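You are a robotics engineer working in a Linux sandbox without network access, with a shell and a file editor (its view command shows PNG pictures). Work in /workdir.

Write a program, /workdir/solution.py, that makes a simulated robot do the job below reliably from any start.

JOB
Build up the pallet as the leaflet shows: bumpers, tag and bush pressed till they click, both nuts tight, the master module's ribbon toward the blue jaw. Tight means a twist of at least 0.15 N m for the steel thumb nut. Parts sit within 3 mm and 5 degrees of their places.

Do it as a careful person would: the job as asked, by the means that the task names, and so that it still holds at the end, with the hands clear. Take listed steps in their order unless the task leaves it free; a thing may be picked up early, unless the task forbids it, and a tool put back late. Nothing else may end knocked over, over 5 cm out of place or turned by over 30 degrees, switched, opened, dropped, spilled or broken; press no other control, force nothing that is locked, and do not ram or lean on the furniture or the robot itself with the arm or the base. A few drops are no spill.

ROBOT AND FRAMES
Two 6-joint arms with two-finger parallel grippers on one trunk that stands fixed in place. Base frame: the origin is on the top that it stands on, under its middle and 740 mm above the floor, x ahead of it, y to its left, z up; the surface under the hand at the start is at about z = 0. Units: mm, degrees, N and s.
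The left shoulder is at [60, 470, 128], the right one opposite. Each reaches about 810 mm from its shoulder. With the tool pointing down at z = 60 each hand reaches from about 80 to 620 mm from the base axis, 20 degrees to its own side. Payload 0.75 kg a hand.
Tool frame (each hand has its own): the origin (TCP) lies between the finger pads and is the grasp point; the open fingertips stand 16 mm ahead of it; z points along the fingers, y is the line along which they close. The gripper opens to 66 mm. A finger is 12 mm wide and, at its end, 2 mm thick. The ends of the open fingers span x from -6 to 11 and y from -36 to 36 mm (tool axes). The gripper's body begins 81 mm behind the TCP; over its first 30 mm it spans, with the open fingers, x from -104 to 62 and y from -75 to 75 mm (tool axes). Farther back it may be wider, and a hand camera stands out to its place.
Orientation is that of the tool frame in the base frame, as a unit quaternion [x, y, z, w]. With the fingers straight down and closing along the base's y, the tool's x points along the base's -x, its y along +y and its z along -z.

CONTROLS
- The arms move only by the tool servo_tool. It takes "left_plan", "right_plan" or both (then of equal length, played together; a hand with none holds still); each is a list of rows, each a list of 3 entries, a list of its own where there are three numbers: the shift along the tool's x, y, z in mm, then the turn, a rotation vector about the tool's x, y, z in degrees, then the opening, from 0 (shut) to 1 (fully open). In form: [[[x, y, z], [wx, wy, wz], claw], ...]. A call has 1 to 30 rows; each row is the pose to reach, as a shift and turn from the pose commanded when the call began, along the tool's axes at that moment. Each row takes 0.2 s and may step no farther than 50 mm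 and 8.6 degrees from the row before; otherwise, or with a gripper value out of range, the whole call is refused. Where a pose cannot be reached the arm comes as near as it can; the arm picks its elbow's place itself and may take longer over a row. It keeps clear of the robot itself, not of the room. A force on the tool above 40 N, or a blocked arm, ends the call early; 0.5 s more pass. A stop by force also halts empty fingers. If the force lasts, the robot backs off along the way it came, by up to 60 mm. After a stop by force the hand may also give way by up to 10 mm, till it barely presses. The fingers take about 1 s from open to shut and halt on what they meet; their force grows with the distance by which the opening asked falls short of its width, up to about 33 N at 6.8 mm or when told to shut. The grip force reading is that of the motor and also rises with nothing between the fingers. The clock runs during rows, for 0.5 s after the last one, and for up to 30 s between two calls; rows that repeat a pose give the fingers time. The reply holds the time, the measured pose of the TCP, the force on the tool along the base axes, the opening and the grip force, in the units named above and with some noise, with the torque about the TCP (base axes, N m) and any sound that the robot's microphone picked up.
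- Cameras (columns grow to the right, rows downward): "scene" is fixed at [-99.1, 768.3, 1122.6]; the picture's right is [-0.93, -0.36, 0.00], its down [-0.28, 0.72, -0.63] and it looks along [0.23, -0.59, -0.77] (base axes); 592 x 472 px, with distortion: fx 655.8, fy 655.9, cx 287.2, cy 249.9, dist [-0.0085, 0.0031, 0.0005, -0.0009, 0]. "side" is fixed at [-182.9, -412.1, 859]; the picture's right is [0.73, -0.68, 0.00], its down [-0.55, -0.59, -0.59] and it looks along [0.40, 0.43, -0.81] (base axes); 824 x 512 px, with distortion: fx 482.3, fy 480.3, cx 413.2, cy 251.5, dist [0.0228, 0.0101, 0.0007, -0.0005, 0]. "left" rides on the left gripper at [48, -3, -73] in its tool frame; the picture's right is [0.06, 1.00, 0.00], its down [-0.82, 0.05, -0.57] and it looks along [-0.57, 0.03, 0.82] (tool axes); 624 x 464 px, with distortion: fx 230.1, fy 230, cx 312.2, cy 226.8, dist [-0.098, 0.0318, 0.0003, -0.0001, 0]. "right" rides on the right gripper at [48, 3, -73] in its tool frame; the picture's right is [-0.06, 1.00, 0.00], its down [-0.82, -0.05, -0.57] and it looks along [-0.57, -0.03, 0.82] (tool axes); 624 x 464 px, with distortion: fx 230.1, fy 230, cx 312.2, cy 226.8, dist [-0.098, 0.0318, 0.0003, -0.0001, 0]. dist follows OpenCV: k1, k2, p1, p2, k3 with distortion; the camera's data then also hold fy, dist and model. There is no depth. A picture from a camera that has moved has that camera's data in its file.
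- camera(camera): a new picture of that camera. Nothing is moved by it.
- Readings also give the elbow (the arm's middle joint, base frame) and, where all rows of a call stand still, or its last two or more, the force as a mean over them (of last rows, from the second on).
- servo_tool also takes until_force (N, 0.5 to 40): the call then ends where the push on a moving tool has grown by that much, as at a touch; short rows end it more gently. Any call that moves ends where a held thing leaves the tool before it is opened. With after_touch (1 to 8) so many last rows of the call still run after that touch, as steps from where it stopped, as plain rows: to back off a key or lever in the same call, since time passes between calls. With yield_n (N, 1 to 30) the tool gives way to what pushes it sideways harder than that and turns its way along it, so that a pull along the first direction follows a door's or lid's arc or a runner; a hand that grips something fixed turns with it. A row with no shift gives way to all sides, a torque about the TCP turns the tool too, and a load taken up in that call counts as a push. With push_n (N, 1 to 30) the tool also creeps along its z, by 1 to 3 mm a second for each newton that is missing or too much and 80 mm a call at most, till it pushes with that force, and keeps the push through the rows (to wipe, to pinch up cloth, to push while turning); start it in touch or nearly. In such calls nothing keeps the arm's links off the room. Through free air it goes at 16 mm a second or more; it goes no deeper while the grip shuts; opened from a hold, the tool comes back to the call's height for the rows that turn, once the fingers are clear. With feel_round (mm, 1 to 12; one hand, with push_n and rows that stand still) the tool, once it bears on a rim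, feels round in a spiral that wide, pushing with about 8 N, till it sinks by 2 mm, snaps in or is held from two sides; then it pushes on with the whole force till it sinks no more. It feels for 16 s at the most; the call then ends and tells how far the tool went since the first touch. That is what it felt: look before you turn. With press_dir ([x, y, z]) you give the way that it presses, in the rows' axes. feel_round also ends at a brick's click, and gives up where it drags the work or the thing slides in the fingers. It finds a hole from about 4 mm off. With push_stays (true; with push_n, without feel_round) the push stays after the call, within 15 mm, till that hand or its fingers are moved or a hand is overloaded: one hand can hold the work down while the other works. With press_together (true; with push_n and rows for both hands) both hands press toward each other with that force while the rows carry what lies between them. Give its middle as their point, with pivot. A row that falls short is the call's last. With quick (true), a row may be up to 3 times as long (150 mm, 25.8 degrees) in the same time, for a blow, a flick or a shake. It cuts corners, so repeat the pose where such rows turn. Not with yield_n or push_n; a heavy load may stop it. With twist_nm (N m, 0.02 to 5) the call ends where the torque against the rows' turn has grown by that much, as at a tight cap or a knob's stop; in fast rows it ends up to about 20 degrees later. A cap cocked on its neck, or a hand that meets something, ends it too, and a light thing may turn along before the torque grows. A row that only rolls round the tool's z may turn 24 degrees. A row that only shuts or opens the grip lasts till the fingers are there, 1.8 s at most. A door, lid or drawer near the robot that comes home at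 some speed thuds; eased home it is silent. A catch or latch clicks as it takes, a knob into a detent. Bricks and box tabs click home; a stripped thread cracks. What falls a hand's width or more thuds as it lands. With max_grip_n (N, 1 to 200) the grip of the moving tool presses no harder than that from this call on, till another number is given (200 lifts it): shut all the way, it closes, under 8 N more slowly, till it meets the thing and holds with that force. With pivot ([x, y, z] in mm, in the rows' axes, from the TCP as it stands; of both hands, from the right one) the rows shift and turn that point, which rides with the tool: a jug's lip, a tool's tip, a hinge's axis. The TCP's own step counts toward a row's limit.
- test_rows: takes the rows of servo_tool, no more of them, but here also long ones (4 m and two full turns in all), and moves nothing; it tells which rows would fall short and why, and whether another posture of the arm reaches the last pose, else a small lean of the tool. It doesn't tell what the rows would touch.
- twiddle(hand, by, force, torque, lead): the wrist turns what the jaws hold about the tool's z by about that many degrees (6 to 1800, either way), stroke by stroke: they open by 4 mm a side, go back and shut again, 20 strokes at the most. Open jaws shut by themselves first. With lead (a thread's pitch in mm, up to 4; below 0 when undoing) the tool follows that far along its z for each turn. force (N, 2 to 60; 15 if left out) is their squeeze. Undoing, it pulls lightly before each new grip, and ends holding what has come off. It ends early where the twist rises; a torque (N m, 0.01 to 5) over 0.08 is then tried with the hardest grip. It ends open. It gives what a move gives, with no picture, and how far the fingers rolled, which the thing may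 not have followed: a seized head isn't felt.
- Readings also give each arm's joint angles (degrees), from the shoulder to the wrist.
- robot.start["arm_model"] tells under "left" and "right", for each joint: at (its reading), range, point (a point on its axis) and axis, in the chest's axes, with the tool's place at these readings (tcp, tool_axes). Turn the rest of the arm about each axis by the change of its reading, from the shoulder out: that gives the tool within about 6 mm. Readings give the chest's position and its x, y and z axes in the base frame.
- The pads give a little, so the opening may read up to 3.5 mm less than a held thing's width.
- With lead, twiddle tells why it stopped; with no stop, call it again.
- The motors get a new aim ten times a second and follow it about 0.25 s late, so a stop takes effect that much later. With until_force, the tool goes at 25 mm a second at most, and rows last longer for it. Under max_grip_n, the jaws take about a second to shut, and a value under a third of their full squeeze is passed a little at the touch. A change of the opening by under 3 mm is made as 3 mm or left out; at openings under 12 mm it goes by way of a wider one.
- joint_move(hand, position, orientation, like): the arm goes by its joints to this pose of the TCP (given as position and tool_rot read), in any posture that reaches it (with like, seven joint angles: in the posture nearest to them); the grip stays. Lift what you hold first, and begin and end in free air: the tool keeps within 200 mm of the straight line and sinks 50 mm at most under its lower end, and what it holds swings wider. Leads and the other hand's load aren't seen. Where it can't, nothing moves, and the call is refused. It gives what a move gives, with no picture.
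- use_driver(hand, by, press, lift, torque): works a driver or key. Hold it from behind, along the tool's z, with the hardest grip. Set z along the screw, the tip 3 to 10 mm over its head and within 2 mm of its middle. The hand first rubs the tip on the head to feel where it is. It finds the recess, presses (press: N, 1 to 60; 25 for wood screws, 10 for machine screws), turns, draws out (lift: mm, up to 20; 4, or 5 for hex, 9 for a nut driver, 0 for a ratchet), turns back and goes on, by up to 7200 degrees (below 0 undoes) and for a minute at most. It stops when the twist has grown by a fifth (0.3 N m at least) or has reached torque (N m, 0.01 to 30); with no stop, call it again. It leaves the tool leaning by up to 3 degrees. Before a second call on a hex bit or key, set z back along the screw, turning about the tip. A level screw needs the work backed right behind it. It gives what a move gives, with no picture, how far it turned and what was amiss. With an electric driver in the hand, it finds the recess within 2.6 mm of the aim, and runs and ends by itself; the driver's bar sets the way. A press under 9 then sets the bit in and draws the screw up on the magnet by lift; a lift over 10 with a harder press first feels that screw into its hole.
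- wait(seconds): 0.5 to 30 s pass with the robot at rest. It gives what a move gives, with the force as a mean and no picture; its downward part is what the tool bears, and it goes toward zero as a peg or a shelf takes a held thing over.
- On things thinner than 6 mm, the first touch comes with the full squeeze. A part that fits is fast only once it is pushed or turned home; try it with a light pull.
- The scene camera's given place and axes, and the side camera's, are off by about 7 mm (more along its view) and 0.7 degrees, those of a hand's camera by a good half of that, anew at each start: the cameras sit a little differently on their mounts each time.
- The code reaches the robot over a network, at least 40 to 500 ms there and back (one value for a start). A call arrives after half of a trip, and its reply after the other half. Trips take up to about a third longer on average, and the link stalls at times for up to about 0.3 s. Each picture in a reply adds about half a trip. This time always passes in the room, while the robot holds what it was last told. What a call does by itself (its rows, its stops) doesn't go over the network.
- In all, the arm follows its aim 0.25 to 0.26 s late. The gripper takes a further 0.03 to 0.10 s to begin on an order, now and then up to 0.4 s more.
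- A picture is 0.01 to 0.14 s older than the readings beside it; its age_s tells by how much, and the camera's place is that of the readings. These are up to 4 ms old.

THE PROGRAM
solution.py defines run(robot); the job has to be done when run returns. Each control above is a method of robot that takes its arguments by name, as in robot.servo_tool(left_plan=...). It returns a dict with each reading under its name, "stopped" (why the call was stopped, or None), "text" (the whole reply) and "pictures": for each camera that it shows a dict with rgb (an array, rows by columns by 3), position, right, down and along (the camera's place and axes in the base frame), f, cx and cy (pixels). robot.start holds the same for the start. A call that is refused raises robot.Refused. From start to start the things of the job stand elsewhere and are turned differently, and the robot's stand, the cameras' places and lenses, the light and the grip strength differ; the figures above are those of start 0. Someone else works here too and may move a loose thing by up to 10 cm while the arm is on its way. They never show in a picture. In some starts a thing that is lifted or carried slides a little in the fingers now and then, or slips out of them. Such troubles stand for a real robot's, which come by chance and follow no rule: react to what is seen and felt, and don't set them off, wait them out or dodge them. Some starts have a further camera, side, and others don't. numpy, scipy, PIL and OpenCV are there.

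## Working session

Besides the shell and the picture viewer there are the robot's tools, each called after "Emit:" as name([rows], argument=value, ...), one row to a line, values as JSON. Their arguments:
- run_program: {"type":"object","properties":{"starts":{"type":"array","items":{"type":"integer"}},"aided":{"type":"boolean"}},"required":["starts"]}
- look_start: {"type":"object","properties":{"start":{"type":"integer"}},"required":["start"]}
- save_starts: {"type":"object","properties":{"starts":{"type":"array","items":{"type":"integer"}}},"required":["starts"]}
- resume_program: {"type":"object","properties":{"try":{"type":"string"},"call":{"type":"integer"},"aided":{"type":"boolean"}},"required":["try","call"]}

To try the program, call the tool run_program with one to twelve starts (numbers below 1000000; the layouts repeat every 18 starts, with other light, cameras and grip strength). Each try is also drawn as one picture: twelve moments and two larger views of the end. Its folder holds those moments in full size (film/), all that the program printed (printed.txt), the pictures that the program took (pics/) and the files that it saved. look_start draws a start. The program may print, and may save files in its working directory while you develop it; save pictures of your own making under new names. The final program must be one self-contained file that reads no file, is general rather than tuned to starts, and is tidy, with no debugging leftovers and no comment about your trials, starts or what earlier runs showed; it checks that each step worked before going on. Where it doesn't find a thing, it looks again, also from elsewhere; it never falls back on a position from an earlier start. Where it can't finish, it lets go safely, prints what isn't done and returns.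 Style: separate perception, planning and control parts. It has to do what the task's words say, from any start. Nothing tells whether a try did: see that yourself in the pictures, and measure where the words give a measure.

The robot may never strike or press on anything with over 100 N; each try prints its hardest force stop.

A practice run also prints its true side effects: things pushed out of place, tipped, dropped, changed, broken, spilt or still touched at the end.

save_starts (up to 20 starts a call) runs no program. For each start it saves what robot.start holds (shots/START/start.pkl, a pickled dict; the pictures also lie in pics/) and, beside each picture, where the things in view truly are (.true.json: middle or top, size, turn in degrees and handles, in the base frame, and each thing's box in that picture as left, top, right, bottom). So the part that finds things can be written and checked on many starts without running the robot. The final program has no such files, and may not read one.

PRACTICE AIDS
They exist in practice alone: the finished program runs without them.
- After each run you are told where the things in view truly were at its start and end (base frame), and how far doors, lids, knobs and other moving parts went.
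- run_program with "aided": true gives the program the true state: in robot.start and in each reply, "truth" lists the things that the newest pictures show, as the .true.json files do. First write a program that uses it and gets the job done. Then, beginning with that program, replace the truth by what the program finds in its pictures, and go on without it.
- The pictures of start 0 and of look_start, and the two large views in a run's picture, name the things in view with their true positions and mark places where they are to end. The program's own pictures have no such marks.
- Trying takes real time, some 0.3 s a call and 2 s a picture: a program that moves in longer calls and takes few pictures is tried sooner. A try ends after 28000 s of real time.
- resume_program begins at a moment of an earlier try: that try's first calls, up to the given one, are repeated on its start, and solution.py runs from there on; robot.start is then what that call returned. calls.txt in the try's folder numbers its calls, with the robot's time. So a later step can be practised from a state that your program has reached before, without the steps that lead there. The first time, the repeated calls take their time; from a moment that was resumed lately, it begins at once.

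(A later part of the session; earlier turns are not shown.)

```bash
cd /workdir && cat src/70_hand.py src/60_arm.py
```

```text
# ======================================================================================
# Control: what a hand does with parts
# ======================================================================================

class Setback(Exception):
    """Something went other than planned; what was under way has to be begun afresh."""


def raised(T, by):
    return pose((0, 0, by)) @ T


def backed(tool, by):
    return tool @ pose((0, 0, -by))


class Hand:
    CLEARANCE = 18.0        # between what is carried and what it passes over
    STIFFNESS = 2.0         # of the arm against a push from below, N per mm
    SWING = 160.0           # how far the wrist rolls either way in a stroke
    PITCH = 1.0             # of the studs' thread
    TIGHT = 0.235           # N m as read, which includes the wrist's friction

    def __init__(self, arm, workplace):
        self.arm, self.workplace = arm, workplace
        self.held = None
        self.unloaded = 0.0     # what the arm reads as its bearing in free air

    # ---- moving

    def checked(self, done, goal=None):
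        if self.held and self.arm.width < self.held.kind.width - 5:
            kind, self.held = self.held.kind, None
            raise Setback("the {} slipped out of the fingers".format(kind.name))
        if not done and self.arm.reply["stopped"]:
            raise Setback("the arm was stopped by a force")
        if not done:
            self.workplace.refused.append((self.arm.side, self.arm.tool if goal is None else goal))
            raise Setback("the {} arm fell short of its goal".format(self.arm.side))

    def go(self, *goals, **options):
        self.checked(self.arm.move(*goals, **options), goals[-1])
        self.unloaded = self.arm.bearing()

    def travel(self, goal, opening=None):
        """Goes up, across and down, clear of all that lies on the way."""
        start, hanging, radius = self.arm.tool, TIP_Z, 55.0
        lean = max(tilt_of(start @ DOWN), tilt_of(goal @ DOWN))
        if self.held:
            size = self.held.kind.radius
            hanging = self.held.pose[2, 3] + 2 + size * np.sin(lean * RAD)
            radius = max(radius, size + 15)
        if lean > 15:
            hanging, radius = max(hanging, 30), 150.0
        way = [start, *(off_mast(T) for T in (start, goal) if norm(T[:2, 3]) < TURNING_ROOM), goal]
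        level = hanging + self.CLEARANCE + max(self.workplace.top_along(a[:3, 3], b[:3, 3], radius)
                                               for a, b in zip(way, way[1:]))
        way = [raised(T, max(level - T[2, 3], 0)) for T in way]
        if start[2, 3] < level - 4:
            self.go(way[0], speed=20, rest=0)
        self.go(*way[1:], speed=36, opening=opening)
        if level > goal[2, 3]:
            self.go(goal, speed=20)

    def load(self):
        return self.arm.bearing() - self.unloaded

    def miss(self, goal):
        """The shift and the turn about the upright from the goal to the held part, or to
        the tool if none is held."""
        here = self.arm.tool @ self.held.pose if self.held else self.arm.tool
        return here[:3, 3] - goal[:3, 3], yaw_of(here @ inverse(goal))

    def lower(self, goal, most, stride=2.5, patience=3, gate=None):
        """Steps down to the goal, steering towards it and pressing with about `most` newtons
        at most; ends at a click, too. It passes the height `gate` only when well in line.
        Returns how far above the goal it ended."""
        sounds, wound = len(self.arm.sounds), np.zeros(3)
        for _ in range(30):
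            (x, y, height), spin = self.miss(goal)
            spare = most - self.load()
            patience -= spare < 1.5
            trace("  low", np.r_[x, y, height, spin], self.load(), self.arm.tool[2, 3] - self.arm.calibration.tool(self.arm.side, self.arm.aim)[2, 3], self.arm.sounds[sounds:])  #dev
            if height < 0.4 or patience < 0 or self.clicked(sounds):
                break
            down = min(stride, height + 0.6, max(spare / self.STIFFNESS, -1))
            if gate is not None and height > gate and np.hypot(x, y) > 1.5:
                down = min(down, max(height - gate - 2, 0))
            steer = np.array([-x, -y, -spin])
            if self.load() > 3.5:       # in touch, steering only winds up the arm's springs
                steer = np.clip(wound + steer, -2.5, 2.5) - wound
                wound += steer
            self.checked(self.arm.nudge((*steer[:2], -down), steer[2]))
        return self.miss(goal)[0][2]

    def settle(self, goal):
        """Brings the tool close to a goal in free air."""
        self.go(goal, speed=5)
        for _ in range(4):
            shift = self.miss(goal)[0]
            trace("  centre", shift)  #dev
            if norm(shift * (1, 1, 0.5)) < 1.0:
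                break
            self.checked(self.arm.nudge(-shift))

    def ease(self):
        """Nearly stops pressing down, without pulling."""
        for _ in range(3):
            if self.load() < 5:
                break
            self.arm.nudge((0, 0, (self.load() - 3) / (1.1 * self.STIFFNESS)))

    def clicked(self, since):
        """Whether a part was heard to snap in, and not to pop out again."""
        heard = " ".join(self.arm.sounds[since:])
        return heard.rfind("snap") > heard.rfind("pop")

    # ---- taking and letting go

    def confirm(self, transfer, just_seen=False):
        part = transfer.part
        if not self.workplace.see_again(self.arm.look(), part, just_seen):
            self.workplace.loose.remove(part)
            self.workplace.refused.append((self.arm.side, transfer.grasp))
            raise Setback("the {} isn't where it was seen".format(part.kind.name))

    def pick(self, transfer):
        part, kind = transfer.part, transfer.part.kind
        opening = min(kind.width + PICK_GAP, FULL_OPENING)
        self.travel(backed(transfer.grasp, 60), opening)
        self.confirm(transfer)
        self.go(backed(transfer.grasp, min(part.top + TIP_Z + 8 - transfer.grasp[2, 3], 35)))
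        self.confirm(transfer, just_seen=True)
        for _ in range(4):
            self.go(backed(transfer.grasp, 3), speed=10)
            if -2.8 < self.lower(raised(transfer.grasp, 0.6), 6, patience=0) < 1.4:
                break
        self.arm.set_opening(0)
        trace("closed", self.arm.width, twist_between(transfer.grasp, self.arm.tool))  #dev
        self.workplace.loose.remove(part)
        if not -4.5 < self.arm.width - kind.width < 2:
            self.arm.set_opening(opening)
            raise Setback("the fingers didn't close on the {}".format(kind.name))
        meant = inverse(transfer.grasp) @ transfer.source
        if not part.toppled:
            meant = inverse(grasp_on(kind, np.eye(4), transfer.grip, transfer.lean))
        self.held = Held(kind, meant, self.arm.tool, transfer.source)

    def let_go(self):
        kind, self.held = self.held.kind, None
        self.ease()
        self.arm.set_opening(min(kind.width + RELEASE_GAP, FULL_OPENING))
        self.go(raised(self.arm.tool, kind.height + 18), speed=12)

    def holding_at(self, goal, height=0.0):
        """The tool's pose that puts the held part at this height over the goal."""
        return raised(goal, height) @ inverse(self.held.pose)

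    def set_down(self, spot):
        kind = self.held.kind
        self.travel(self.holding_at(spot, 25))
        self.workplace.see_held(self.arm.look(), self.held)
        self.go(self.holding_at(spot, 9), speed=8)
        self.lower(raised(spot, 3), 10, patience=1)
        self.lower(raised(spot, -15), 5, patience=0)
        placed = self.arm.tool @ self.held.pose
        if tilt_of(spot) < 5:
            placed = flat_pose(*placed[:2, 3], min(placed[2, 3], spot[2, 3] + 2), yaw_of(placed))
            self.workplace.loose.append(Part(kind, placed, variances(1, 1, 1, 1, 1, 1), 1.0))
        self.let_go()

    # ---- mounting

    def look_at(self, step):
        """Measures the held part, the pallet and the step's seat in one picture."""
        view, workplace, in_hand = self.arm.look(), self.workplace, []
        if self.held:
            if not workplace.see_held(view, self.held):
                raise Setback("the {} doesn't lie right in the fingers".format(step.kind.name))
            in_hand = [(self.held.kind.shape, view.tool @ self.held.pose)]
        if not workplace.see_pallet(view, in_hand):
            raise Setback("the pallet isn't where it was seen")
        if step.host:
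            workplace.see_host(view, step, in_hand)
        return view

    def insert(self, step, seat_turn):
        """Brings the held part onto its guides and down to its seat."""
        def seat(offset=(0, 0)):
            return pose((*offset, 0)) @ self.workplace.seat(step) @ flat_pose(0, 0, 0, seat_turn)

        entry, stalls = step.entry - step.seat[2, 3], []
        self.travel(self.holding_at(seat(), entry + 22))
        self.workplace.calibration.loosen(0, self.arm.side)
        self.look_at(step)
        while len(stalls) < 9:
            offset = likeliest_offset(stalls)
            self.go(self.holding_at(seat(offset), entry + 11), speed=12)
            self.go(self.holding_at(seat(offset), entry + 4), speed=5)
            self.look_at(step)
            short = self.lower(raised(seat(offset), entry - 4), 7, patience=2, gate=4)
            stalls.append(self.miss(seat())[0][:2])
            if step.finish == "screw":
                if self.start_thread(raised(seat(offset), entry - 4), short):
                    return
            elif short < 2.3 and self.push_home(step, seat(offset)):
                return
            self.ease()
            self.go(raised(self.arm.tool, entry + 8 - self.miss(seat())[0][2]), speed=8)
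        raise Setback("the {} doesn't go in".format(step))

    def push_home(self, step, seat):
        """Pushes a part along its guides; tells whether it went down to its seat."""
        clicks = step.finish == "click"
        short = self.lower(raised(seat, -6), 18 if clicks else 6, 4.0, 1) - 6
        if short > 2.2:
            short = self.lower(raised(seat, -6), 18 if clicks else 11, 2.0, 4) - 6
        trace("seated", step.kind.name[-6:], self.miss(seat)[0])  #dev
        return short < 3.0

    def start_thread(self, goal, short):
        """Gives a nut that rests on its stud a first turn; tells whether it stayed down."""
        trace("seated", "mb nut", self.miss(goal)[0])  #dev
        if short < 1.9 or short < 4.5 and norm(self.miss(goal)[0][:2]) < 1.2:
            self.arm.roll(min(self.SWING - self.arm.rolled, 60), pace=10, twist_nm=0.1)
            trace("rolled", self.miss(goal)[0])  #dev
            return self.miss(goal)[0][2] < short + 1.0
        self.ease()
        self.arm.roll(-10)
        return False

    def press(self, step, turn_by):
        """Presses on the top of a part with both fingertips."""
        def top(height):
            seat = self.workplace.seat(step) @ flat_pose(0, 0, 0, turn_by)
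            return seat @ pose((TIP_X, 0, step.kind.height + TIP_Z + height)) @ DOWN

        self.travel(top(22), step.kind.width - 5)
        self.look_at(step)
        self.go(top(6), speed=5)
        sounds = len(self.arm.sounds)
        self.lower(top(-8), 6, patience=0, gate=9)
        for _ in range(20):
            if self.load() > 27 or self.clicked(sounds) or self.miss(top(-4))[0][2] < 0:
                break
            self.checked(self.arm.nudge((0, 0, -min(3, (30 - self.load()) / self.STIFFNESS))))
            trace("  press", self.miss(top(0))[0], self.load(), self.arm.reply.get("heard"))  #dev
        if not self.clicked(sounds):
            self.arm.push(30)
        trace("pushed", self.miss(top(0))[0], self.arm.bearing(), self.arm.reply.get("heard"))  #dev
        self.go(raised(self.arm.tool, 28), speed=12, opening=step.kind.width + RELEASE_GAP)

    def screw(self, step):
        """Turns a nut down stroke by stroke till it stops, then slowly with a fresh grip;
        tells whether it took the twist that makes it tight."""
        arm, kind = self.arm, step.kind
        height, twist, stopped = step.entry - step.seat[2, 3] - 1.5, 0.0, False

        def grip(above=0.0):
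            middle = self.workplace.seat(step)[:3, 3]
            middle[2] += max(height, 0) + kind.hold + 0.5 + TIP_Z + above
            return hand_pose(middle, arm.chain.heading(middle) + self.SWING)

        self.travel(grip(25), kind.width + RELEASE_GAP)
        self.look_at(step)
        for _ in range(16):
            self.settle(grip())
            arm.set_opening(0)
            if arm.width < kind.width - 6:
                break
            start = arm.rolled
            if stopped:
                twist = self.twist_slowly()
                stopped = twist > self.TIGHT / 2
            else:
                stopped = not arm.roll(self.SWING - start, pace=12, twist_nm=0.08)
            height -= self.PITCH * (arm.rolled - start) / 360
            trace("stroke", stopped, arm.rolled - start, twist, arm.width, height, self.miss(grip())[0])  #dev
            arm.set_opening(kind.width + RELEASE_GAP)
            if twist > self.TIGHT:
                break
            arm.roll(-self.SWING - arm.rolled)
            self.look_at(step)
        arm.set_opening(kind.width + RELEASE_GAP)
        self.go(raised(arm.tool, 30), speed=12)
        return twist > self.TIGHT

    def twist_slowly(self):
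        """Rolls on in small steps, over the knurls if need be; returns the twist reached."""
        twists, width = [0.0, 0.0], self.arm.width
        for _ in range(11):
            self.arm.roll(3, pace=3)
            twists = sorted(twists + [self.arm.torque[2]])[-2:]
            trace("twist", self.arm.torque[2], self.arm.width)  #dev
            if np.mean(twists) > 1.2 * self.TIGHT or self.arm.width < width - 1.5:
                break
        return float(np.mean(twists))


# ======================================================================================
# Control: one arm
# ======================================================================================

class Arm:
    """Moves the tool to true poses. Each joint trails its aim by an amount that depends on
    the way it last went, so the aim is set joint by joint, with that play taken up."""

    ROW_MM, ROW_DEG = 46.0, 8.0

    def __init__(self, robot, side, chain, calibration):
        self.robot, self.side, self.chain, self.calibration = robot, side, chain, calibration
        self.opening = FULL_OPENING
        self.read(robot.start)
        self.aim = self.angles.copy()
        self.bias = np.zeros(6)
        self.sounds = []

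    # ---- readings

    def read(self, reply):
        side = self.side
        self.reply = reply
        told = np.array(reply[side + "_joint angles"], float)[Chain.JOINTS]
        T, J = self.chain.forward(told)
        rotation = Rotation.from_quat(reply[side + "_tool_rot"]).as_matrix()
        miss = np.r_[reply[side + "_position"] - T[:3, 3], turn_vector(rotation @ T[:3, :3].T)]
        weight = np.array([1, 1, 1, 1.5, 1.5, 1.5])[:, None]
        self.angles = told + np.linalg.solve(J.T @ (weight * J) + 2 * np.eye(6),
                                             (weight * J).T @ miss)
        self.width = float(reply[side + "_gripper_width"])
        self.grip_force = float(reply[side + "_gripper_force"])
        self.force = np.array(reply[side + "_wrist_force"], float)
        self.torque = np.array(reply[side + "_torque"], float)
        return reply

    def listen(self, reply):
        if reply.get("heard"):
            self.sounds.append(str(reply["heard"]))

    def view_in(self, reply):
        return View(Picture(reply["pictures"][self.side]), self.calibration, self.side,
                    self.angles, self.width)

    def look(self):
        reply = self.robot.camera(camera=self.side)
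        self.robot.note(angles=self.angles, width=self.width, side=self.side, cal=self.calibration.values.copy())  #dev
        self.listen(reply)
        return self.view_in(reply)

    @property
    def tool(self):
        return self.calibration.tool(self.side, self.angles)

    def angles_for(self, goal, near):
        """The readings at which the tool is truly at the goal."""
        offsets = self.calibration.offsets(self.side, near)
        true = self.chain.solve(goal, near + offsets)
        return true - self.calibration.offsets(self.side, true - offsets)

    # ---- the joints' play

    def play(self, angles):
        """How far each joint stands from its aim when it rises, and when it falls."""
        shoulder, elbow = -self.chain.forward(angles)[1][2, 1:3] / RAD / 300
        rising = np.array([-0.18, 0.12 * shoulder - 0.15, -0.1, -0.18, -0.3, -0.25])
        falling = np.array([0.15, 1.58 * shoulder + 0.1, 0.9 * elbow, 0.2, 0.25, 0.2])
        return rising + self.bias, falling + self.bias

    def learn_play(self, before):
        rising, falling = self.play(self.angles)
        lag, went = self.angles - self.aim, self.angles - before
        edge = np.where(went > 0, rising, falling)
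        moved = np.abs(went) > (0.1, 0.25, 0.25, 0.4, 0.4, 0.4)
        self.bias += 0.7 * np.where(moved, lag - edge, lag - np.clip(lag, rising, falling))

    def resync(self):
        """After the robot has changed its aim by itself."""
        self.bias[:] = 0
        self.aim = self.angles - np.mean(self.play(self.angles), axis=0)

    # ---- moving

    def servo(self, twists, aim, **options):
        """Plays rows that end at the given joint aim; tells whether nothing stopped them."""
        claw = float(np.clip(self.opening / FULL_OPENING, 0, 1))
        rows = [[t[:3].tolist(), t[3:].tolist(), claw] for t in twists]
        reply = self.read(self.robot.servo_tool(**{self.side + "_plan": rows}, **options))
        self.aim = aim
        self.listen(reply)
        if reply["stopped"] or any("out of reach" in key for key in reply):
            self.resync()
            return False
        return True

    def send(self, aims):
        """Plays a list of joint aims as rows."""
        steps, last = [], self.aim
        for aim in aims:
            step = twist_between(self.chain.place(last), self.chain.place(aim))
            count = int(max(norm(step[:3]) / self.ROW_MM, norm(step[3:]) / self.ROW_DEG)) + 1
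            steps += [last + (aim - last) * (k + 1) / count for k in range(count)]
            last = aim
        for first in range(0, len(steps), 30):
            origin = self.chain.place(self.aim)
            twists = [twist_between(origin, self.chain.place(aim))
                      for aim in steps[first:first + 30]]
            if not self.servo(twists, steps[first:first + 30][-1]):
                return False
        return True

    def aims_along(self, path, ignore):
        """Aims that lead the joints through a list of readings; the first takes up play."""
        aims, here, aim = [], self.angles, self.aim
        for angles in path:
            change = angles - here
            going = np.abs(change) > ignore
            lag = np.where(change > 0, *self.play(angles))
            if not aims:
                aims.append(np.where(going, here - lag, aim))
            here = np.where(going, angles, here)
            aim = np.where(going, angles - lag, aim)
            aims.append(aim)
        return aims

    def path_to(self, goals, speed):
        """Readings along straight lines through the goals, with the wrist kept in range."""
        path, start, angles = [], self.tool, self.angles
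        for goal in goals:
            ends = []
            for T in (start, goal):
                yaw = yaw_of(T @ DOWN)
                lean = turn_vector(T[:3, :3] @ hand_pose((0, 0, 0), yaw)[:3, :3].T)
                ends.append(np.r_[T[:3, 3], lean, wrap(yaw - self.chain.heading(T[:3, 3]))])
            change = twist_between(start, goal)
            count = int(max(norm(change[:3]) / speed, norm(change[3:]) / 6.0,
                            abs(ends[1][6] - ends[0][6]) / 7.0)) + 1
            for k in range(count):
                mix = ends[0] + (ends[1] - ends[0]) * (k + 1) / count
                T = hand_pose(mix[:3], mix[6] + self.chain.heading(mix[:3]))
                angles = self.angles_for(pose(mix[:3], turn(mix[3:6]) @ T[:3, :3]), angles)
                path.append(angles)
            start = goal
        return path

    def move(self, *goals, speed=30.0, opening=None, rest=1):
        """Goes through the goals in free air; tells whether nothing stopped the arm."""
        if opening is not None:
            self.opening = opening
        path = self.path_to(goals, speed)
        before = path[-2] if len(path) > 1 else self.angles
        aims = self.aims_along(path, (0.02, 0.04, 0.04, 0.1, 0.1, 0.1))
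        done = self.send(aims + aims[-1:] * rest)
        if done:
            self.learn_play(before)
        return done

    def nudge(self, shift, spin=0.0):
        """Adds a small shift and turn about the upright, both in base axes, to the aim."""
        J = self.chain.forward(self.angles + self.calibration.offsets(self.side, self.angles))[1]
        change = np.linalg.solve(J, np.r_[shift, 0, 0, spin])
        aim = self.aim + change
        reversed_aim = self.angles + change - np.where(change > 0, *self.play(self.angles))
        if np.sign(change[0]) * (reversed_aim[0] - aim[0]) > 0 and abs(change[0]) > 0.06:
            aim[0] = reversed_aim[0]
        return self.send([aim])

    @property
    def rolled(self):
        """How far the wrist is rolled about the tool's z, which points down."""
        return self.chain.roll_sign * self.angles[5]

    def roll(self, by, pace=22.0, **options):
        shares = np.linspace(0, 1, int(abs(by) / pace) + 2)[1:]
        return self.servo(np.outer(shares, (0, 0, 0, 0, 0, by)),
                          self.aim + (0, 0, 0, 0, 0, self.chain.roll_sign * by), **options)

    def push(self, newtons):
        """Pushes along the tool's z."""
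        self.servo(np.zeros((6, 6)), self.aim, push_n=newtons)
        self.resync()

    def set_opening(self, opening):
        self.opening = opening
        return self.send([self.aim])

    def bearing(self):
        """The upward force on the tool, as the shoulder's torque tells it."""
        wrist = carry(self.tool, self.chain.wrist) - self.chain.shoulder
        outward = wrist[:2] / norm(wrist[:2])
        return self.force[2] - self.force[:2] @ outward * wrist[2] / norm(wrist[:2])
```

```bash
cd /workdir && grep -v "found $" runs/038_start48/trace.txt | tail -n 40 | cut -c1-300; echo ------; grep -v "found $" runs/038_start51/trace.txt | tail -n 24 | cut -c1-300
```

```text
296   low [-0.2 0.1 6.6 0.1] 5.61 7.94 
296 seated pillar [-0.2 0.1 0.6]
301 at seat ((0.90 57 [-0.6 0.3 1.3 0.2 -0.2 0.0]) (0.89 60 [-0.8 0.3 2.2 0.2 -0.5 0.0]))
301 TRUTH [1.3 -1.3] (14.00 34.00) 0 -117.00
301 STATE
301 ===== left spacer pillar at (-58, 0) [239.5 369.8 2.1] 10.24
305 again spacer pillar 0.60 65 [-1.3 1.7 -0.7 0.1 0.1 -0.0]
307 again spacer pillar 0.45 86 [-0.7 -0.3 -0.3 0.1 0.2 0.0]
308   low [0.8 -0.6 3.1 -0.4] 0.00 4.53 
309   low [0.8 0.6 -0.1 -0.3] 0.56 3.89 
310 closed 16.80 [-1.0 -0.2 0.1 -0.0 0.0 0.2]
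313 held (0.72 0.72) 90 [-1.0 0.1 0.4 -0.2 -1.3 -0.0]
316 still 0.77 0.72
316   low [-0.7 0.0 9.5 -0.1] -0.00 9.15 
317   low [1.2 0.1 7.7 0.2] -0.06 9.92 
318   low [1.3 -0.6 5.3 0.2] 0.98 9.90 
319   low [-0.5 0.5 0.7 0.1] 0.22 7.87 
320   low [-0.5 0.5 0.1 0.1] -0.27 8.53 
320   low [-0.5 0.5 37.4 0.1] -0.27 8.53 
321   low [-0.2 -0.5 35.3 0.1] -0.49 9.57 
322   low [-0.4 0.2 32.6 0.0] 0.65 10.10 
323   low [-0.5 -0.3 29.6 -0.0] 0.89 9.86 
324   low [0.2 -0.3 27.2 -0.3] 1.34 10.03 
325   low [0.1 0.1 24.0 -0.3] 0.79 9.15 
326   low [-0.2 0.5 21.0 -0.0] 1.25 8.78 
327   low [-0.2 0.4 18.0 -0.0] 1.09 8.17 
328   low [0.0 -0.3 16.0 -0.0] -0.11 8.53 
329   low [0.1 -0.3 13.6 0.2] 2.12 9.19 
330   low [0.2 -0.3 12.1 0.3] 1.77 9.61 
331   low [0.1 -0.2 9.1 0.3] 1.15 8.72 
332   low [-0.2 0.1 6.7 -0.1] 0.00 8.73 
333   low [0.0 0.1 5.8 -0.2] 9.00 10.82 
334   low [0.1 0.1 5.7 -0.2] 6.31 9.73 
334 seated pillar [0.1 0.1 -0.3]
338 at seat ((0.93 56 [0.4 0.4 1.0 -0.0 0.2 -0.0]) (0.95 54 [0.5 0.4 1.6 0.0 0.4 -0.0]))
338 TRUTH [2.0 -1.2] (14.00 34.00) 0 -83.00
338 PRINT Trying again: the spacer pillar at (-58, 0) doesn't sit in its place
338 STATE
430 PRINT Giving up: a spacer pillar is missing
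431 PRINT Not done: spacer pillar at (-58, 0), nest plate at (0, 0), steel thumb nut at (-58, 0), steel thumb nut at (58, 0), nest insert at (-11.75, 0), jaw block at (19.25, 0), master module at (-11.75, 0), lens sleeve at (0, 58)
------
655   low [-0.5 -1.0 8.8 0.0] 0.00 -2.95 
656   low [-0.3 -0.4 5.3 0.1] -0.23 -3.97 
657   low [0.2 0.1 3.3 0.2] -0.93 -3.50 
658   low [0.3 0.6 0.7 0.2] -0.62 -3.56 
659   low [0.1 -0.1 -1.3 0.1] -0.68 -4.25 
659   low [0.1 -0.1 9.7 0.1] -0.68 -4.25 
660   low [0.3 0.2 7.2 0.2] -0.48 -3.42 
661   low [0.2 0.1 5.7 -0.0] 10.03 -1.68 
662   low [0.2 0.1 5.7 -0.0] 7.19 -2.69 
662 seated  block [0.2 0.1 -0.3]
666 host 0.97 196 [-0.7 0.3 -0.1 0.0 -0.1 -0.0]
666 at seat ((0.85 85 [0.2 0.2 -0.0 0.5 -0.7 -0.4]) (0.86 85 [0.6 0.4 0.1 0.9 -1.8 -0.5]))
666 TRUTH [-2.2 -2.0] (42.00 63.00) 0 -90.00
666 STATE
666 ===== right master module at (-11.75, 0) [356.8 -430.0 4.9] 13.76
669 again master module 0.75 162 [-1.2 -2.1 1.0 0.2 0.3 -1.6]
671 again master module 0.79 194 [-0.1 0.2 -0.3 0.1 0.2 0.0]
672   low [0.3 0.0 2.6 -0.1] 0.00 0.50 
673   low [-0.1 0.5 -0.2 -0.0] 0.53 0.13 
674 closed 20.90 [0.7 0.0 0.1 -0.0 -0.3 -0.4]
676 PRINT Trying again: the master module slipped out of the fingers
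676 STATE
768 PRINT Giving up: a master module is missing
769 PRINT Not done: master module at (-11.75, 0), lens sleeve at (0, 58)
```

```bash
cd /workdir && cat src/45_views.py src/25_parts.py; cat dev/load.py dev/peek.py
```

```text
# ======================================================================================
# Perception: finding things in the picture of a hand's camera
# ======================================================================================

class View:
    """A hand camera's picture and where it was taken from."""

    def __init__(self, picture, calibration, side, angles, opening):
        self.picture, self.calibration = picture, calibration
        self.side, self.angles = side, angles
        self.fingers = gripper_shape(opening)

    @property
    def tool(self):
        return self.calibration.tool(self.side, self.angles)

    @property
    def camera(self):
        return self.calibration.camera(self.side, self.angles)

    def in_the_way(self, things):
        """The fingers and the given (shape, pose) pairs, as a Fit takes them."""
        back = inverse(self.camera)
        return [(self.fingers, inverse(self.calibration.mount(self.side)), 1.0)] + [
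            (shape, back @ placed, 1.2) for shape, placed in things]

    def fit(self, shape, guess, spread, things=()):
        """A Fit for a guess in the base frame; its result in that frame is `placed`."""
        fit = Fit(self.picture, shape, inverse(self.camera) @ guess, spread,
                  self.in_the_way(things))
        fit.placed = self.camera @ fit.pose
        return fit

    def support(self, shape, placed, things=()):
        """How well the picture bears out a shape at just this pose."""
        return Outline(self.picture, shape, inverse(self.camera) @ placed,
                       self.in_the_way(things), 3).support()

    def sight_fingers(self):
        fit = Fit(self.picture, self.fingers, *self.calibration.expectation(self.side, None))
        if fit.support > 0.5:
            self.calibration.add(self.side, None, fit)
        return fit

    def sight_pallet(self, shape, things=(), least=0.5):
        """Corrects the calibration by the pallet; tells whether it was where expected."""
        fit = Fit(self.picture, shape, *self.calibration.expectation(self.side, self.angles),
                  self.in_the_way(things))
        seen = fit.support > least and fit.support * fit.count > 30
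        if not seen or fit.surprise > 3: trace("pallet", self.side, fit.support, fit.count, fit.count and fit.surprise)  #dev
        if seen:
            self.calibration.add(self.side, self.angles, fit)
        return seen

    def seek_pallet(self, shape):
        """The same for a calibration that may still be far off."""
        fit = find_pallet(self, shape)
        if fit:
            self.calibration.add(self.side, self.angles, fit)
        return bool(fit)

    def shows(self, points):
        """The pixels of points in the base frame, and whether the fingers leave them free."""
        seen = carry(inverse(self.camera), points)
        pixels = self.picture.project(seen)
        free = (seen[:, 2] > 0.5 * np.hypot(seen[:, 0], seen[:, 1])) & self.picture.inside(pixels)
        mount = self.calibration.mount(self.side)
        free[free] = ~self.fingers.hides(carry(mount, seen[free]), mount[:3, 3], 2.0)
        return pixels, free

    def has_colours(self, kind, placed, hidden_counts=False):
        """Whether a part of this kind at this pose would explain the colours seen there."""
        def borne_out(paint):
            pixels, free = self.shows(carry(placed, paint.spots))
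            if free.mean() < 0.7:
                return hidden_counts
            free &= ~kind.shape.hides(paint.spots + (0, 0, 1.2), eye, 0.0)
            return free.sum() < 4 or paint.suits(
                np.median(self.picture.colours(pixels[None, free])[0], axis=0))

        eye = (inverse(placed) @ self.camera)[:3, 3]
        return all(borne_out(paint) for paint in kind.paints)

    def bore_shade(self, kind, placed):
        """How bright the bore of a round part is against the face round it, or None if
        neither end of it faces the camera."""
        eye = (inverse(placed) @ self.camera)[:3, 3]
        end = kind.height if eye[2] > 0 else 0.0
        pixels, free = self.shows(carry(placed, np.vstack([ring(0, 0, end, 1), ring(0, 0, end, 5)])))
        if abs(eye[2] - end) < 0.25 * norm(eye) or not free.all():
            return None
        bore, face = self.picture.colours(pixels.reshape(2, -1, 2)).sum(2)
        return float(np.median(bore) / np.median(face))


class TopView:
    """A view redrawn from above, true to scale on a level plane. Columns run along the
    base's x and rows along its y."""

    def __init__(self, view, height, pitch, centre=None, radius=300):
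        eye = view.camera[:3, 3]
        if centre is None:
            centre, radius = eye[:2], min(radius, 1.25 * (eye[2] - height))
        self.pitch, self.corner = pitch, np.asarray(centre[:2]) - radius
        knots = np.linspace(0, 2 * radius, 81)
        x, y = np.meshgrid(self.corner[0] + knots, self.corner[1] + knots)
        pixels, free = view.shows(np.c_[x.ravel(), y.ravel(), np.full(x.size, height)])
        table = np.c_[pixels, free].reshape(81, 81, 3).astype(np.float32)
        at = np.arange(0, 2 * radius, pitch, dtype=np.float32) * np.float32(40 / radius)
        table = cv2.remap(table, *np.meshgrid(at, at), cv2.INTER_LINEAR)
        column, row, width, height = cv2.boundingRect((table[:, :, 2] > 0.6).astype(np.uint8))
        table = table[row:row + max(height, 1), column:column + max(width, 1)]
        self.corner = self.place(row, column)
        self.valid = table[:, :, 2] > 0.6
        self.image = view.picture.colours(table[:, :, :2])

    def place(self, row, column):
        return self.corner + self.pitch * np.hstack([column, row])


def peaks_of(score, apart, most):
    """Rows and columns of the highest local maxima."""
    crest = cv2.dilate(score, np.ones((2 * apart + 1, 2 * apart + 1), np.uint8))
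    rows, columns = np.nonzero((score == crest) & (score > 0))
    order = np.argsort(-score[rows, columns])[:most]
    return list(zip(rows[order], columns[order]))


def find_pallet(view, shape):
    """Looks for a dark square of the pallet's size and returns the best Fit there, if any."""
    top = TopView(view, DECK, 4.0, view.camera[:3, 3], 360)
    valid = top.valid.astype(np.float32)
    shade = np.log(top.image.max(2).clip(20, None))
    dark = np.tanh(4 * (np.percentile(shade[top.valid], 65) - 0.4 - shade)) * valid
    offsets = np.stack(np.meshgrid(*[np.arange(-36, 37) * top.pitch] * 2), axis=2)
    yaws, scores = np.arange(0, 90, 5), []
    for yaw in yaws:
        reach = np.abs(offsets @ turn((0, 0, yaw))[:2, :2]).max(2)
        pattern = np.select([reach < 80, reach < 104], [1, -1], 0).astype(np.float32)
        scores.append(cv2.filter2D(dark, -1, pattern, borderType=cv2.BORDER_CONSTANT))
    scores = np.array(scores, np.float32)
    for row, column in peaks_of(scores.max(0), 15, 2):
        yaw = yaws[scores[:, row, column].argmax()]
        fits = [view.fit(shape, flat_pose(*top.place(row, column), 0, yaw + quarter),
                         variances(6, 6, 8, 3.5, 3.5, 2.5)) for quarter in (0, 90, 180, 270)]
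        fits = [view.fit(shape, fit.placed, variances(2, 2, 3, 1.5, 1.5, 1)) for fit in fits]
        best = max(fits, key=lambda fit: fit.support)
        if best.count * (best.support - 0.45) > 45:
            return best
    return None


def face_pattern(kind, yaw, pitch):
    """The edge field of a part's face as seen from above."""
    points, tangents, _ = kind.shape.edge_points(np.array([0, 0, 1e4]), 0.5e-4 * pitch)
    on_face = np.abs(points[:, 2] - kind.face) < 2.5
    spin = turn((0, 0, yaw))[:2, :2].T
    half = int(kind.radius / pitch) + 2
    cells = np.rint(points[on_face, :2] @ spin / pitch).astype(int) + half
    pattern = np.zeros((2 * half + 1, 2 * half + 1, 2), np.float32)
    np.add.at(pattern, (cells[:, 1], cells[:, 0]), -doubled(tangents[on_face, :2] @ spin))
    return pattern / on_face.sum()


def likely_places(view, kind, floor, centre, radius):
    """Poses at which the edges of a kind's face match the picture, the best first."""
    pitch = max(0.8, (view.camera[2, 3] - floor) / 220)
    top = TopView(view, floor + kind.face, pitch, centre, radius)
    field = edge_field(top.image, 0.9, 7.0) * top.valid[:, :, None]
    step = np.clip(170 / kind.radius, 2.5, 12)
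    yaws = np.linspace(0, 180, int(180 / step), endpoint=False) if kind.period else np.zeros(1)
    best = np.zeros(top.valid.shape, np.float32)
    best_yaw = best.copy()
    for yaw in yaws:
        pattern = face_pattern(kind, yaw, pitch)
        score = sum(cv2.filter2D(field[:, :, k], -1, pattern[:, :, k]) for k in (0, 1))
        best_yaw[score > best], best = yaw, np.maximum(best, score)
    return [flat_pose(*top.place(row, column), floor, best_yaw[row, column] + flip)
            for row, column in peaks_of(best * (best > 0.12), 5, 25)
            for flip in ((0, 180) if kind.period == 360 else (0,))]


def find_parts(view, kinds, floor=TRAY, centre=None, radius=300):
    """The parts of the given kinds that stand upright at about the floor's height."""
    found = []
    for kind in kinds:
        guesses = [guess for guess in likely_places(view, kind, floor, centre, radius)
                   if view.has_colours(kind, guess)]
        for guess in guesses[:6]:
            fit = view.fit(kind.shape, guess,
                           variances(1.5, 1.5, 2.5, 0.7, 0.7, 3 if kind.period else 0.1))
            if fit.support > kind.least and fit.count > 20 and view.has_colours(kind, fit.placed):
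                found.append(Part(kind, fit.placed, fit.spread, fit.support))
    return without_overlaps(found)


def busy_places(view, kind, floor):
    """Places where a patch of a part's size holds edges of all directions, the best first."""
    top = TopView(view, floor + kind.height / 2, 1.5)
    field = edge_field(top.image, 0.9, 7.0) * cv2.erode(top.valid.astype(np.uint8),
                                                        np.ones((7, 7), np.uint8))[:, :, None]
    blur = 0.7 * kind.radius / top.pitch
    score = (cv2.GaussianBlur(np.linalg.norm(field, axis=2), (0, 0), blur)
             - np.linalg.norm(cv2.GaussianBlur(field, (0, 0), blur), axis=2))
    return [np.r_[top.place(row, column), floor]
            for row, column in peaks_of(score * (score > 0.04), int(blur), 30)]


def identify(views, kind, place, things, tilts, sway):
    """The part that explains most edges at a place, or None. It lies within about `sway`
    degrees of one of the tilts."""
    def fit(view, guess, slip, spin):
        level = twist_map(inverse(guess) @ pose(carry(guess, (0, 0, kind.height / 2))))
        spin = spin if 10 < tilt_of(guess) < 170 else 0.1
        return view.fit(kind.shape, guess,
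                        level @ variances(slip, slip, 3, sway, sway, spin) @ level.T, things)

    def score(*fits):
        return sum(fit.count * (fit.support - 0.3) for fit in fits)

    def leads(slip):
        fits = [fit(views[0], kind.lying(*place, bearing, tilt), slip, 10)
                for tilt in tilts for bearing in range(0, 360, 30 if tilt % 180 else 360)]
        return sorted(fits, key=score, reverse=True)

    rough = leads(4.5)[0]
    if rough.support < 0.42:
        return None
    place = (*carry(rough.placed, (0, 0, kind.height / 2))[:2], place[2])
    best = max(([lead] + [fit(view, lead.placed, 2.5, 4) for view in views[1:]]
                for lead in leads(2.5)[:10]), key=lambda fits: score(*fits))
    support = float(np.mean([fit.support for fit in best]))
    trace("identify", np.array(place), tilt_of(best[0].placed), bearing_of(best[0].placed), [f.count for f in best], [f.support for f in best], score(*best) / len(views))  #dev
    bores = [view.bore_shade(kind, fit.placed) for view, fit in zip(views, best)]
    bore = min([shade for shade in bores if shade is not None], default=len(views) > 1)
    trace("  bores", bore)  #dev
    if support < kind.least or score(*best) < 10 * len(views) or bore > 0.68:
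        return None
    return Part(kind, best[0].placed, best[0].spread, support)


def dots_in(view):
    """Places, at about the pallet's height, of patches that may be the nest plate's dot."""
    picture, eye, (face, dot) = view.picture, view.camera[:3, 3], PLATE.paints
    mask = dot.suits(picture.smooth).astype(np.uint8)
    for (*_, width, height, area), middle in zip(*cv2.connectedComponentsWithStats(mask)[2:]):
        about = middle + ring(0, 0, 0, 0.75)[:, :2] * (width, height)
        ray = view.camera[:3, :3] @ picture.rays(middle)[0]
        if (12 < area < 1500 and area > 0.5 * width * height and ray[2] < -0.5 * norm(ray)
                and face.suits(picture.colours(about[None])).mean() > 0.7):
            yield eye + ray * (DECK - eye[2]) / ray[2]


def slants_about(view, dot):
    """The nest plate's poses with its dot at a place whose outline suits the picture best,
    one for either way that it may be rolled."""
    origin = pose(-PLATE.paints[1].spots.mean(0))
    corners = carry(origin, [(i * PLATE.length / 2, j * PLATE.breadth / 2, PLATE.face)
                             for i, j in ((1, 1), (-1, 1), (-1, -1), (1, -1), (1, 1))])
    outline = np.linspace(corners[:-1], corners[1:], 7, axis=1).reshape(-1, 3)
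    field = cv2.GaussianBlur(view.picture.edges, (0, 0), 2.5)
    for rolls in (range(-60, 1, 10), range(0, 61, 10)):
        turns = list(itertools.product(range(0, 360, 3), range(-24, 25, 6), rolls))
        rotations = Rotation.from_euler("ZYX", turns, degrees=True).as_matrix()
        points = dot + (rotations @ outline.T).transpose(0, 2, 1).reshape(-1, 3)
        pixels = view.picture.project(carry(inverse(view.camera), points)).reshape(-1, 7, 2)
        along = doubled(np.diff(pixels, axis=1).reshape(-1, 2))
        along /= np.linalg.norm(along, axis=1, keepdims=True) + 1e-9
        middles = ((pixels[:, 1:] + pixels[:, :-1]) / 2).astype(np.float32)
        found = cv2.remap(field, middles.reshape(len(turns), -1, 2), None, cv2.INTER_LINEAR)
        merit = -(found * along.reshape(found.shape)).sum((1, 2))
        yield pose(dot, rotations[merit.argmax()]) @ origin


def find_plate(view, dot, things):
    """The nest plate at whatever slant and height, with its dot in line with a place; or None."""
    def score(fit):
        return fit.count * (fit.support - 0.45)

    eye = view.camera[:3, 3]
    fits = [view.fit(PLATE.shape, guess, variances(3, 3, 5, 5, 4, 2), things)
            for height in range(10, 80, 11)
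            for guess in slants_about(view, eye + (dot - eye) * (eye[2] - height) / (eye - dot)[2])]
    best = max((view.fit(PLATE.shape, fit.placed, variances(1, 1, 3, 4, 2, 1), things)
                for fit in sorted(fits, key=score)[-3:]), key=score)
    trace("plate", best.support, best.count, best.placed[:3, 3], tilt_of(best.placed))  #dev
    if score(best) > 35 and view.has_colours(PLATE, best.placed):
        return Part(PLATE, best.placed, variances(2, 2, 3, 2, 1.5, 1), best.support)
    return None


def overlap(first, second):
    """Whether the middle of either part lies within the plan of the other."""
    def within(part, other):
        x, y, _ = np.abs(turn((0, 0, -bearing_of(other.pose))) @ (part.position - other.position))
        return x < other.kind.length / 2 + 3 and y < other.kind.breadth / 2 + 3
    return within(first, second) or within(second, first)


def without_overlaps(parts):
    kept = []
    for part in sorted(parts, key=lambda part: -part.merit):
        if not any(overlap(part, other) for other in kept):
            kept.append(part)
    return kept


def insert_shape():
    shape = Shape().block(0, 0, 0, 9.8, 44, 32, "foot").rectangle(0, 0, 13.5, 44, 32)
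    for i in (1, -1):
        shape.block(20 * i, 0, 0, 13.3, 4, 32, "").block(0, 14 * i, 0, 13.3, 44, 4, "")
        shape.circle(10 * i, 0, 9.8, 2.5)
        for j in (1, -1):
            shape.line((22 * i, 16 * j, 0), (22 * i, 16 * j, 13.5))
    return shape


def plate_shape():
    shape = Shape().block(0, 0, 0, 8, 142, 54).circle(-62, -19, 8, 4.4)
    for x, y in ((-21.75, 0), (-1.75, 0), (19.25, 9), (19.25, -9)):
        shape.drum(x, y, 8, 17, 2, "")
    return shape.circle(58, 0, 8, 3.5).circle(-58, 0, 8, 3.5)


def nut_shape():
    shape = Shape().drum(0, 0, 5, 15, 12.55, "side foot").drum(0, 0, 0, 5, 6.9, "side foot")
    return shape.circle(0, 0, 15, 12.2).circle(0, 0, 15, 3.1).circle(0, 0, 0, 3.2)


def module_shape():
    shape = Shape(7.0).block(0, 0, 0, 1.8, 33.6, 21.6, "foot")
    shape.block(0, 0, 1.8, 11.4, 31.7, 20.2, "top foot").block(12, 2.7, 11, 24, 5, 5, "")
    shape.drum(3.8, 0, 11.4, 14.9, 7.9, "top").drum(3.8, 0, 14.9, 26.3, 4.8, "top")
    return shape.rectangle(-10.5, 4.4, 11.4, 10.3, 7.2).rectangle(-10.3, -5, 11.4, 9.6, 7.8)


class Paint:
    """Spots on a part and the ranges of their warmth (red against blue), greenness and
    brightness."""

    def __init__(self, x, y, z, radius, warmth, green, bright=(0, 255)):
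        self.spots = ring(x, y, z, radius)
        self.ranges = np.array([warmth, green, bright], float)

    def suits(self, colours):
        red, green, blue = np.moveaxis(colours, -1, 0)
        total = red + green + blue + 1e-3
        measures = np.stack([(red - blue) / total, (green - (red + blue) / 2) / total, total / 3], -1)
        return ((measures >= self.ranges[:, 0]) & (measures <= self.ranges[:, 1])).all(-1)


GREY = (-0.07, 0.09), (-0.04, 0.04), (75, 255)
BLUE = (-0.5, -0.17), (-0.12, 0.02)
ORANGE = (0.18, 0.6), (-0.12, 0.085)


class Kind:
    """A kind of part. `face` is the height of the face it is known by from above, `period`
    the turn after which it looks the same (0: it is round), `width` what lies between the
    fingers, which close along its y, and `hold` the fingertips' height above its foot.
    A sighting counts if the share `least` of its edges is borne out. When it topples, it
    comes to rest at one of the tilts `falls`, and is then taken at the height `waist`."""

    def __init__(self, name, shape, paints, least, size, face, period, width, hold,
                 falls=(), waist=None):
        self.name, self.shape, self.paints, self.least = name, shape, paints, least
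        self.length, self.breadth, self.height = size
        self.face, self.period, self.width, self.hold = face, period, width, hold
        self.radius = np.hypot(*size[:2]) / 2 if period else size[0] / 2
        self.falls, self.waist = falls, waist or self.height / 2

    def lying(self, x, y, floor, bearing, tilt):
        """The pose of such a part on the floor, with its middle over a place and its axis
        tilted toward a bearing."""
        sine, cosine = np.sin(tilt * RAD), np.cos(tilt * RAD)
        half = self.height / 2
        lift = max([radius * sine - (z - half) * cosine for _, _, *ends, radius in self.shape.drums
                    for z in ends] + [half * cosine])
        return (flat_pose(x, y, floor + lift, bearing) @ pose(rotation=turn((0, tilt, 0)))
                @ pose((0, 0, -half)))


BUMPER = Kind("corner bumper",
              Shape().drum(0, 0, 0, 12.9, 12.0).drum(0, 0, 12.9, 14, 11.1, ""),
              [Paint(0, 0, 14, 6, (0.1, 0.5), (0.055, 0.2))], 0.55, (24, 24, 14), 13, 0, 24, 3.5)
TARGET = Kind("switch target",
              Shape(6.0).block(0, 0, 0, 11.9, 30, 14)
              .circle(9, 0, 11.9, 2.5).circle(-9, 0, 11.9, 2.5),
              [Paint(0, 0, 12, 4, *GREY)], 0.6, (30, 14, 12), 12, 180, 14, 3)
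TAG = Kind("data tag",
           Shape().drum(0, 0, 0, 12, 11.9).circle(0, 0, 13, 8.1).circle(0, 0, 13, 6.3),
           [Paint(0, 0, 13, 10, *BLUE)], 0.55, (24, 24, 13), 13, 0, 24, 5.5)
BUSH = Kind("sleeve bush", Shape().drum(0, 0, 1.2, 14, 10.93),
            [Paint(0, 0, 14, 10, (0.04, 0.4), (0.01, 0.12))], 0.55, (22, 22, 14), 14, 0, 22, 5.5)
PILLAR = Kind("spacer pillar", Shape().drum(0, 0, 0, 20, 8.9).circle(0, 0, 20, 3.3),
              [Paint(0, 0, 20, 6, (-0.03, 0.15), (-0.02, 0.06), (120, 255))],
              0.52, (18, 18, 20), 20, 0, 18, 5)
PLATE = Kind("nest plate", plate_shape(),
             [Paint(0, 0, 8, 24, *GREY), Paint(-62, -19, 8, 1.5, (0.12, 0.6), (-0.15, 0.085))],
             0.42, (142, 54, 17), 8, 360, 54, 2)
NUT = Kind("steel thumb nut", nut_shape(), [Paint(0, 0, 15, 8, *GREY)],
           0.42, (26, 26, 15), 15, 0, 26, 5, (40, 90, 180), 10)
JAW = Kind("jaw block",
           Shape().block(0, 0, 0, 20.8, 14.9, 29.8)
           .circle(0, 9, 20.8, 2.5).circle(0, -9, 20.8, 2.5),
           [Paint(0, 0, 21, 4, *BLUE)], 0.55, (15, 30, 21), 21, 180, 30, 6)
INSERT = Kind("nest insert", insert_shape(), [Paint(0, 0, 9.8, 5, *ORANGE)],
              0.55, (44, 32, 14), 12, 180, 32, 3)
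MODULE = Kind("master module", module_shape(),
              [Paint(12.5, -6.5, 11.4, 1.8, (0.08, 0.6), (-0.25, 0.01)),
               Paint(-10.5, 4.4, 11.4, 2.7, (-0.07, 0.16), (-0.07, 0.04), (90, 255)),
               Paint(-10.3, -5, 11.4, 3, (-0.1, 0.15), (0.01, 0.4), (0, 150))],
              0.45, (34, 22, 27), 11.4, 360, 22, 5.5)
SLEEVE = Kind("lens sleeve", Shape(4.0).drum(0, 0, 0.4, 23, 7.38).circle(0, 0, 23, 5.32),
              [Paint(0, 0, 23, 6.2, (-0.12, 0.12), (-0.06, 0.06), (0, 100))],
              0.6, (15, 15, 23), 23, 0, 15, 13)
KINDS = (BUMPER, TARGET, TAG, BUSH, PILLAR, PLATE, NUT, JAW, INSERT, MODULE, SLEEVE)


ASKEW = 6.0         # a part that is tilted by more than this isn't taken for upright


class Part:
    """A part with its pose in the base frame, the covariance of that pose, and how well
    the last picture of it bore the pose out."""

    def __init__(self, kind, placed, spread, support):
        self.kind, self.pose, self.spread, self.support = kind, placed, spread, support

    @property
    def position(self):
        """Where its foot is, or would be if it stood upright round the same middle."""
        half = (0, 0, self.kind.height / 2)
        return carry(self.pose, half) - half

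    @property
    def askew(self):
        return tilt_of(self.pose) > ASKEW

    @property
    def toppled(self):
        return tilt_of(self.pose) > 30 and bool(self.kind.falls)

    @property
    def top(self):
        half = np.array([self.kind.length, self.kind.breadth, self.kind.height]) / 2
        return self.position[2] + half[2] + np.abs(self.pose[2, :3]) @ half

    @property
    def merit(self):
        """Decides between sightings in one place; a large part explains more."""
        return self.support * self.kind.radius ** 0.3


class Held:
    """A part between the fingers: its pose in the tool's axes, as meant and as it is, how well
    a picture bore that out, and where the part was taken from."""

    def __init__(self, kind, meant, tool, origin):
        self.kind, self.meant, self.origin = kind, meant, origin
        self.pose, self.support = inverse(tool) @ origin, None
        self.pose = self.squared()

    def squared(self):
        """The pose, with the part flat against the fingers and midway between them."""
        return nudged(self.meant, twist_between(self.meant, self.pose) * (1, 0, 1, 0, 1, 0))


class Step:
    """A part's seat in the pallet's axes, the height at which the part first meets what
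    guides it there, how it is finished, and the earlier step whose part carries the seat."""

    def __init__(self, kind, seat, entry, finish=None, host=None):
        self.kind, self.seat, self.entry = kind, pose(seat), entry
        self.finish, self.host = finish, host

    def __str__(self):
        return "{} at ({:g}, {:g})".format(self.kind.name, *self.seat[:2, 3])


def leaflet():
    """The leaflet's stages in their order. Within a stage the order is free."""
    bush = Step(BUSH, (0, 58, DECK), 17.9, "click")
    plate = Step(PLATE, (0, 0, 34), 49.3)
    insert = Step(INSERT, (-11.75, 0, 42), 51, host=plate)
    return [[Step(BUMPER, (x, y, DECK), 23, "click") for x in (-66, 66) for y in (-66, 66)],
            [Step(TARGET, (26, -58, DECK), 23)],
            [Step(TAG, (-26, -58, DECK), 17.9, "click")],
            [bush],
            [Step(PILLAR, (x, 0, DECK), 49.3) for x in (-58, 58)],
            [plate],
            [Step(NUT, (x, 0, 42), 49.3, "screw") for x in (-58, 58)],
            [insert],
            [Step(JAW, (19.25, 0, 42), 51, host=plate)],
            [Step(MODULE, (-11.75, 0, 51.8), 55.5, host=insert)],
            [Step(SLEEVE, (0, 58, 17), 28, host=bush)]]
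import glob,pickle,sys,os,json,time
for f in sorted(glob.glob('/workdir/src/[0-8]*.py')): exec(compile(open(f).read(),f,'exec'))
exec(open('/workdir/dev/show.py').read())
exec(open('/workdir/dev/harness.py').read().split('import builtins')[0])
import copy
def trace(*a):
    if VERBOSE: print(' '.join(fmt(v) for v in a))
VERBOSE=False
np.set_printoptions(precision=2,suppress=True,linewidth=200)
def draw(pic,outs,f=2,crop=None):
    im=zoom(pic.rgb,f).copy()
    for o in outs:
        if o is None or not o.count: continue
        off,w=o.matches(np.zeros(o.count),0.8)
        for p,ww in zip(o.pixels,w):
            cv2.circle(im,tuple(np.round(((p+.5)*f-.5)*8).astype(int)),7,(0,255,0) if ww>.4 else (255,0,0),-1,cv2.LINE_AA,3)
    if crop is not None: im=im[int(crop[1]*f):int(crop[3]*f),int(crop[0]*f):int(crop[2]*f)]
    return im
class Run:
    def __init__(s,d):
        s.d=d; p='/workdir/runs/'+d
        s.log=pickle.load(open(p+'/log.pkl','rb')); s.states=pickle.load(open(p+'/states.pkl','rb'))
        cams=[e for e in s.log if e['call']=='camera']
        fs=sorted([f for f in glob.glob(p+'/pics/*.png') if not os.path.basename(f).startswith('000_')],key=lambda f:int(os.path.basename(f).split('_')[0]))[-len(cams):]
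        s.cam={e['n']:(e,f) for e,f in zip(cams,fs)}
        s.lines=[(int(l.split()[0]),l.rstrip()) for l in open(p+'/trace.txt') if l[0].isdigit()]
    def rgb(s,n): return cv2.imread(s.cam[n][1])[:,:,::-1].copy()
    def builder(s,n):
        if not s.states:
            b=Run('026_start18').builder(0); b.workplace.loose=[]
            for i,e in enumerate(s.log):
                if e['call']=='camera' and i and s.log[i-1]['call']!='camera':
                    r=s.log[i-1]['reply']; sd=e['side']; d=e['reply']['pictures'][sd]
                    given=pose(d['position'],Rotation.from_matrix(np.array([d['right'],d['down'],d['along']],float).T).as_matrix())
                    b.calibration.mounts[sd]=inverse(pose(r[sd+'_position'],Rotation.from_quat(r[sd+'_tool_rot']).as_matrix()))@given
            return b
        ks=[k for k in s.states if k<n] or [min(s.states)]
        return load_state(zlib.decompress(s.states[max(ks)]),None)
    def view(s,n,b=None,after=False):
        """view, builder; calibration values as before (or after) that picture"""
        e=s.cam[n][0]; b=b or s.builder(n); b.calibration.values=e['cal'].copy()
        if after:
            nxt=[k for k in s.cam if k>n]
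            if nxt: b.calibration.values=s.cam[min(nxt)][0]['cal'].copy()
        b.calibration.loosen(0)
        return View(Picture(dict(e['reply']['pictures'][e['side']],rgb=s.rgb(n))),b.calibration,e['side'],e['angles'],e['width']),b
    def truth(s,n): return things(s.cam[n][0]['reply'])
exec(open('/workdir/dev/load.py').read())
ims=[];lab=[]; x0,y0,x1,y1=map(int,sys.argv[3].split(','))
for a in sys.argv[4:]:
    d,ns=a.split(':'); R=Run(d)
    for n in ns.split(','):
        n=min(R.cam,key=lambda k:abs(k-int(n))); ims.append(zoom(R.rgb(n)[y0:y1,x0:x1].copy(),float(sys.argv[2]))); lab.append(d[-4:]+':'+str(n))
grid(ims,int(sys.argv[1]),'/tmp/a.png',lab)
```

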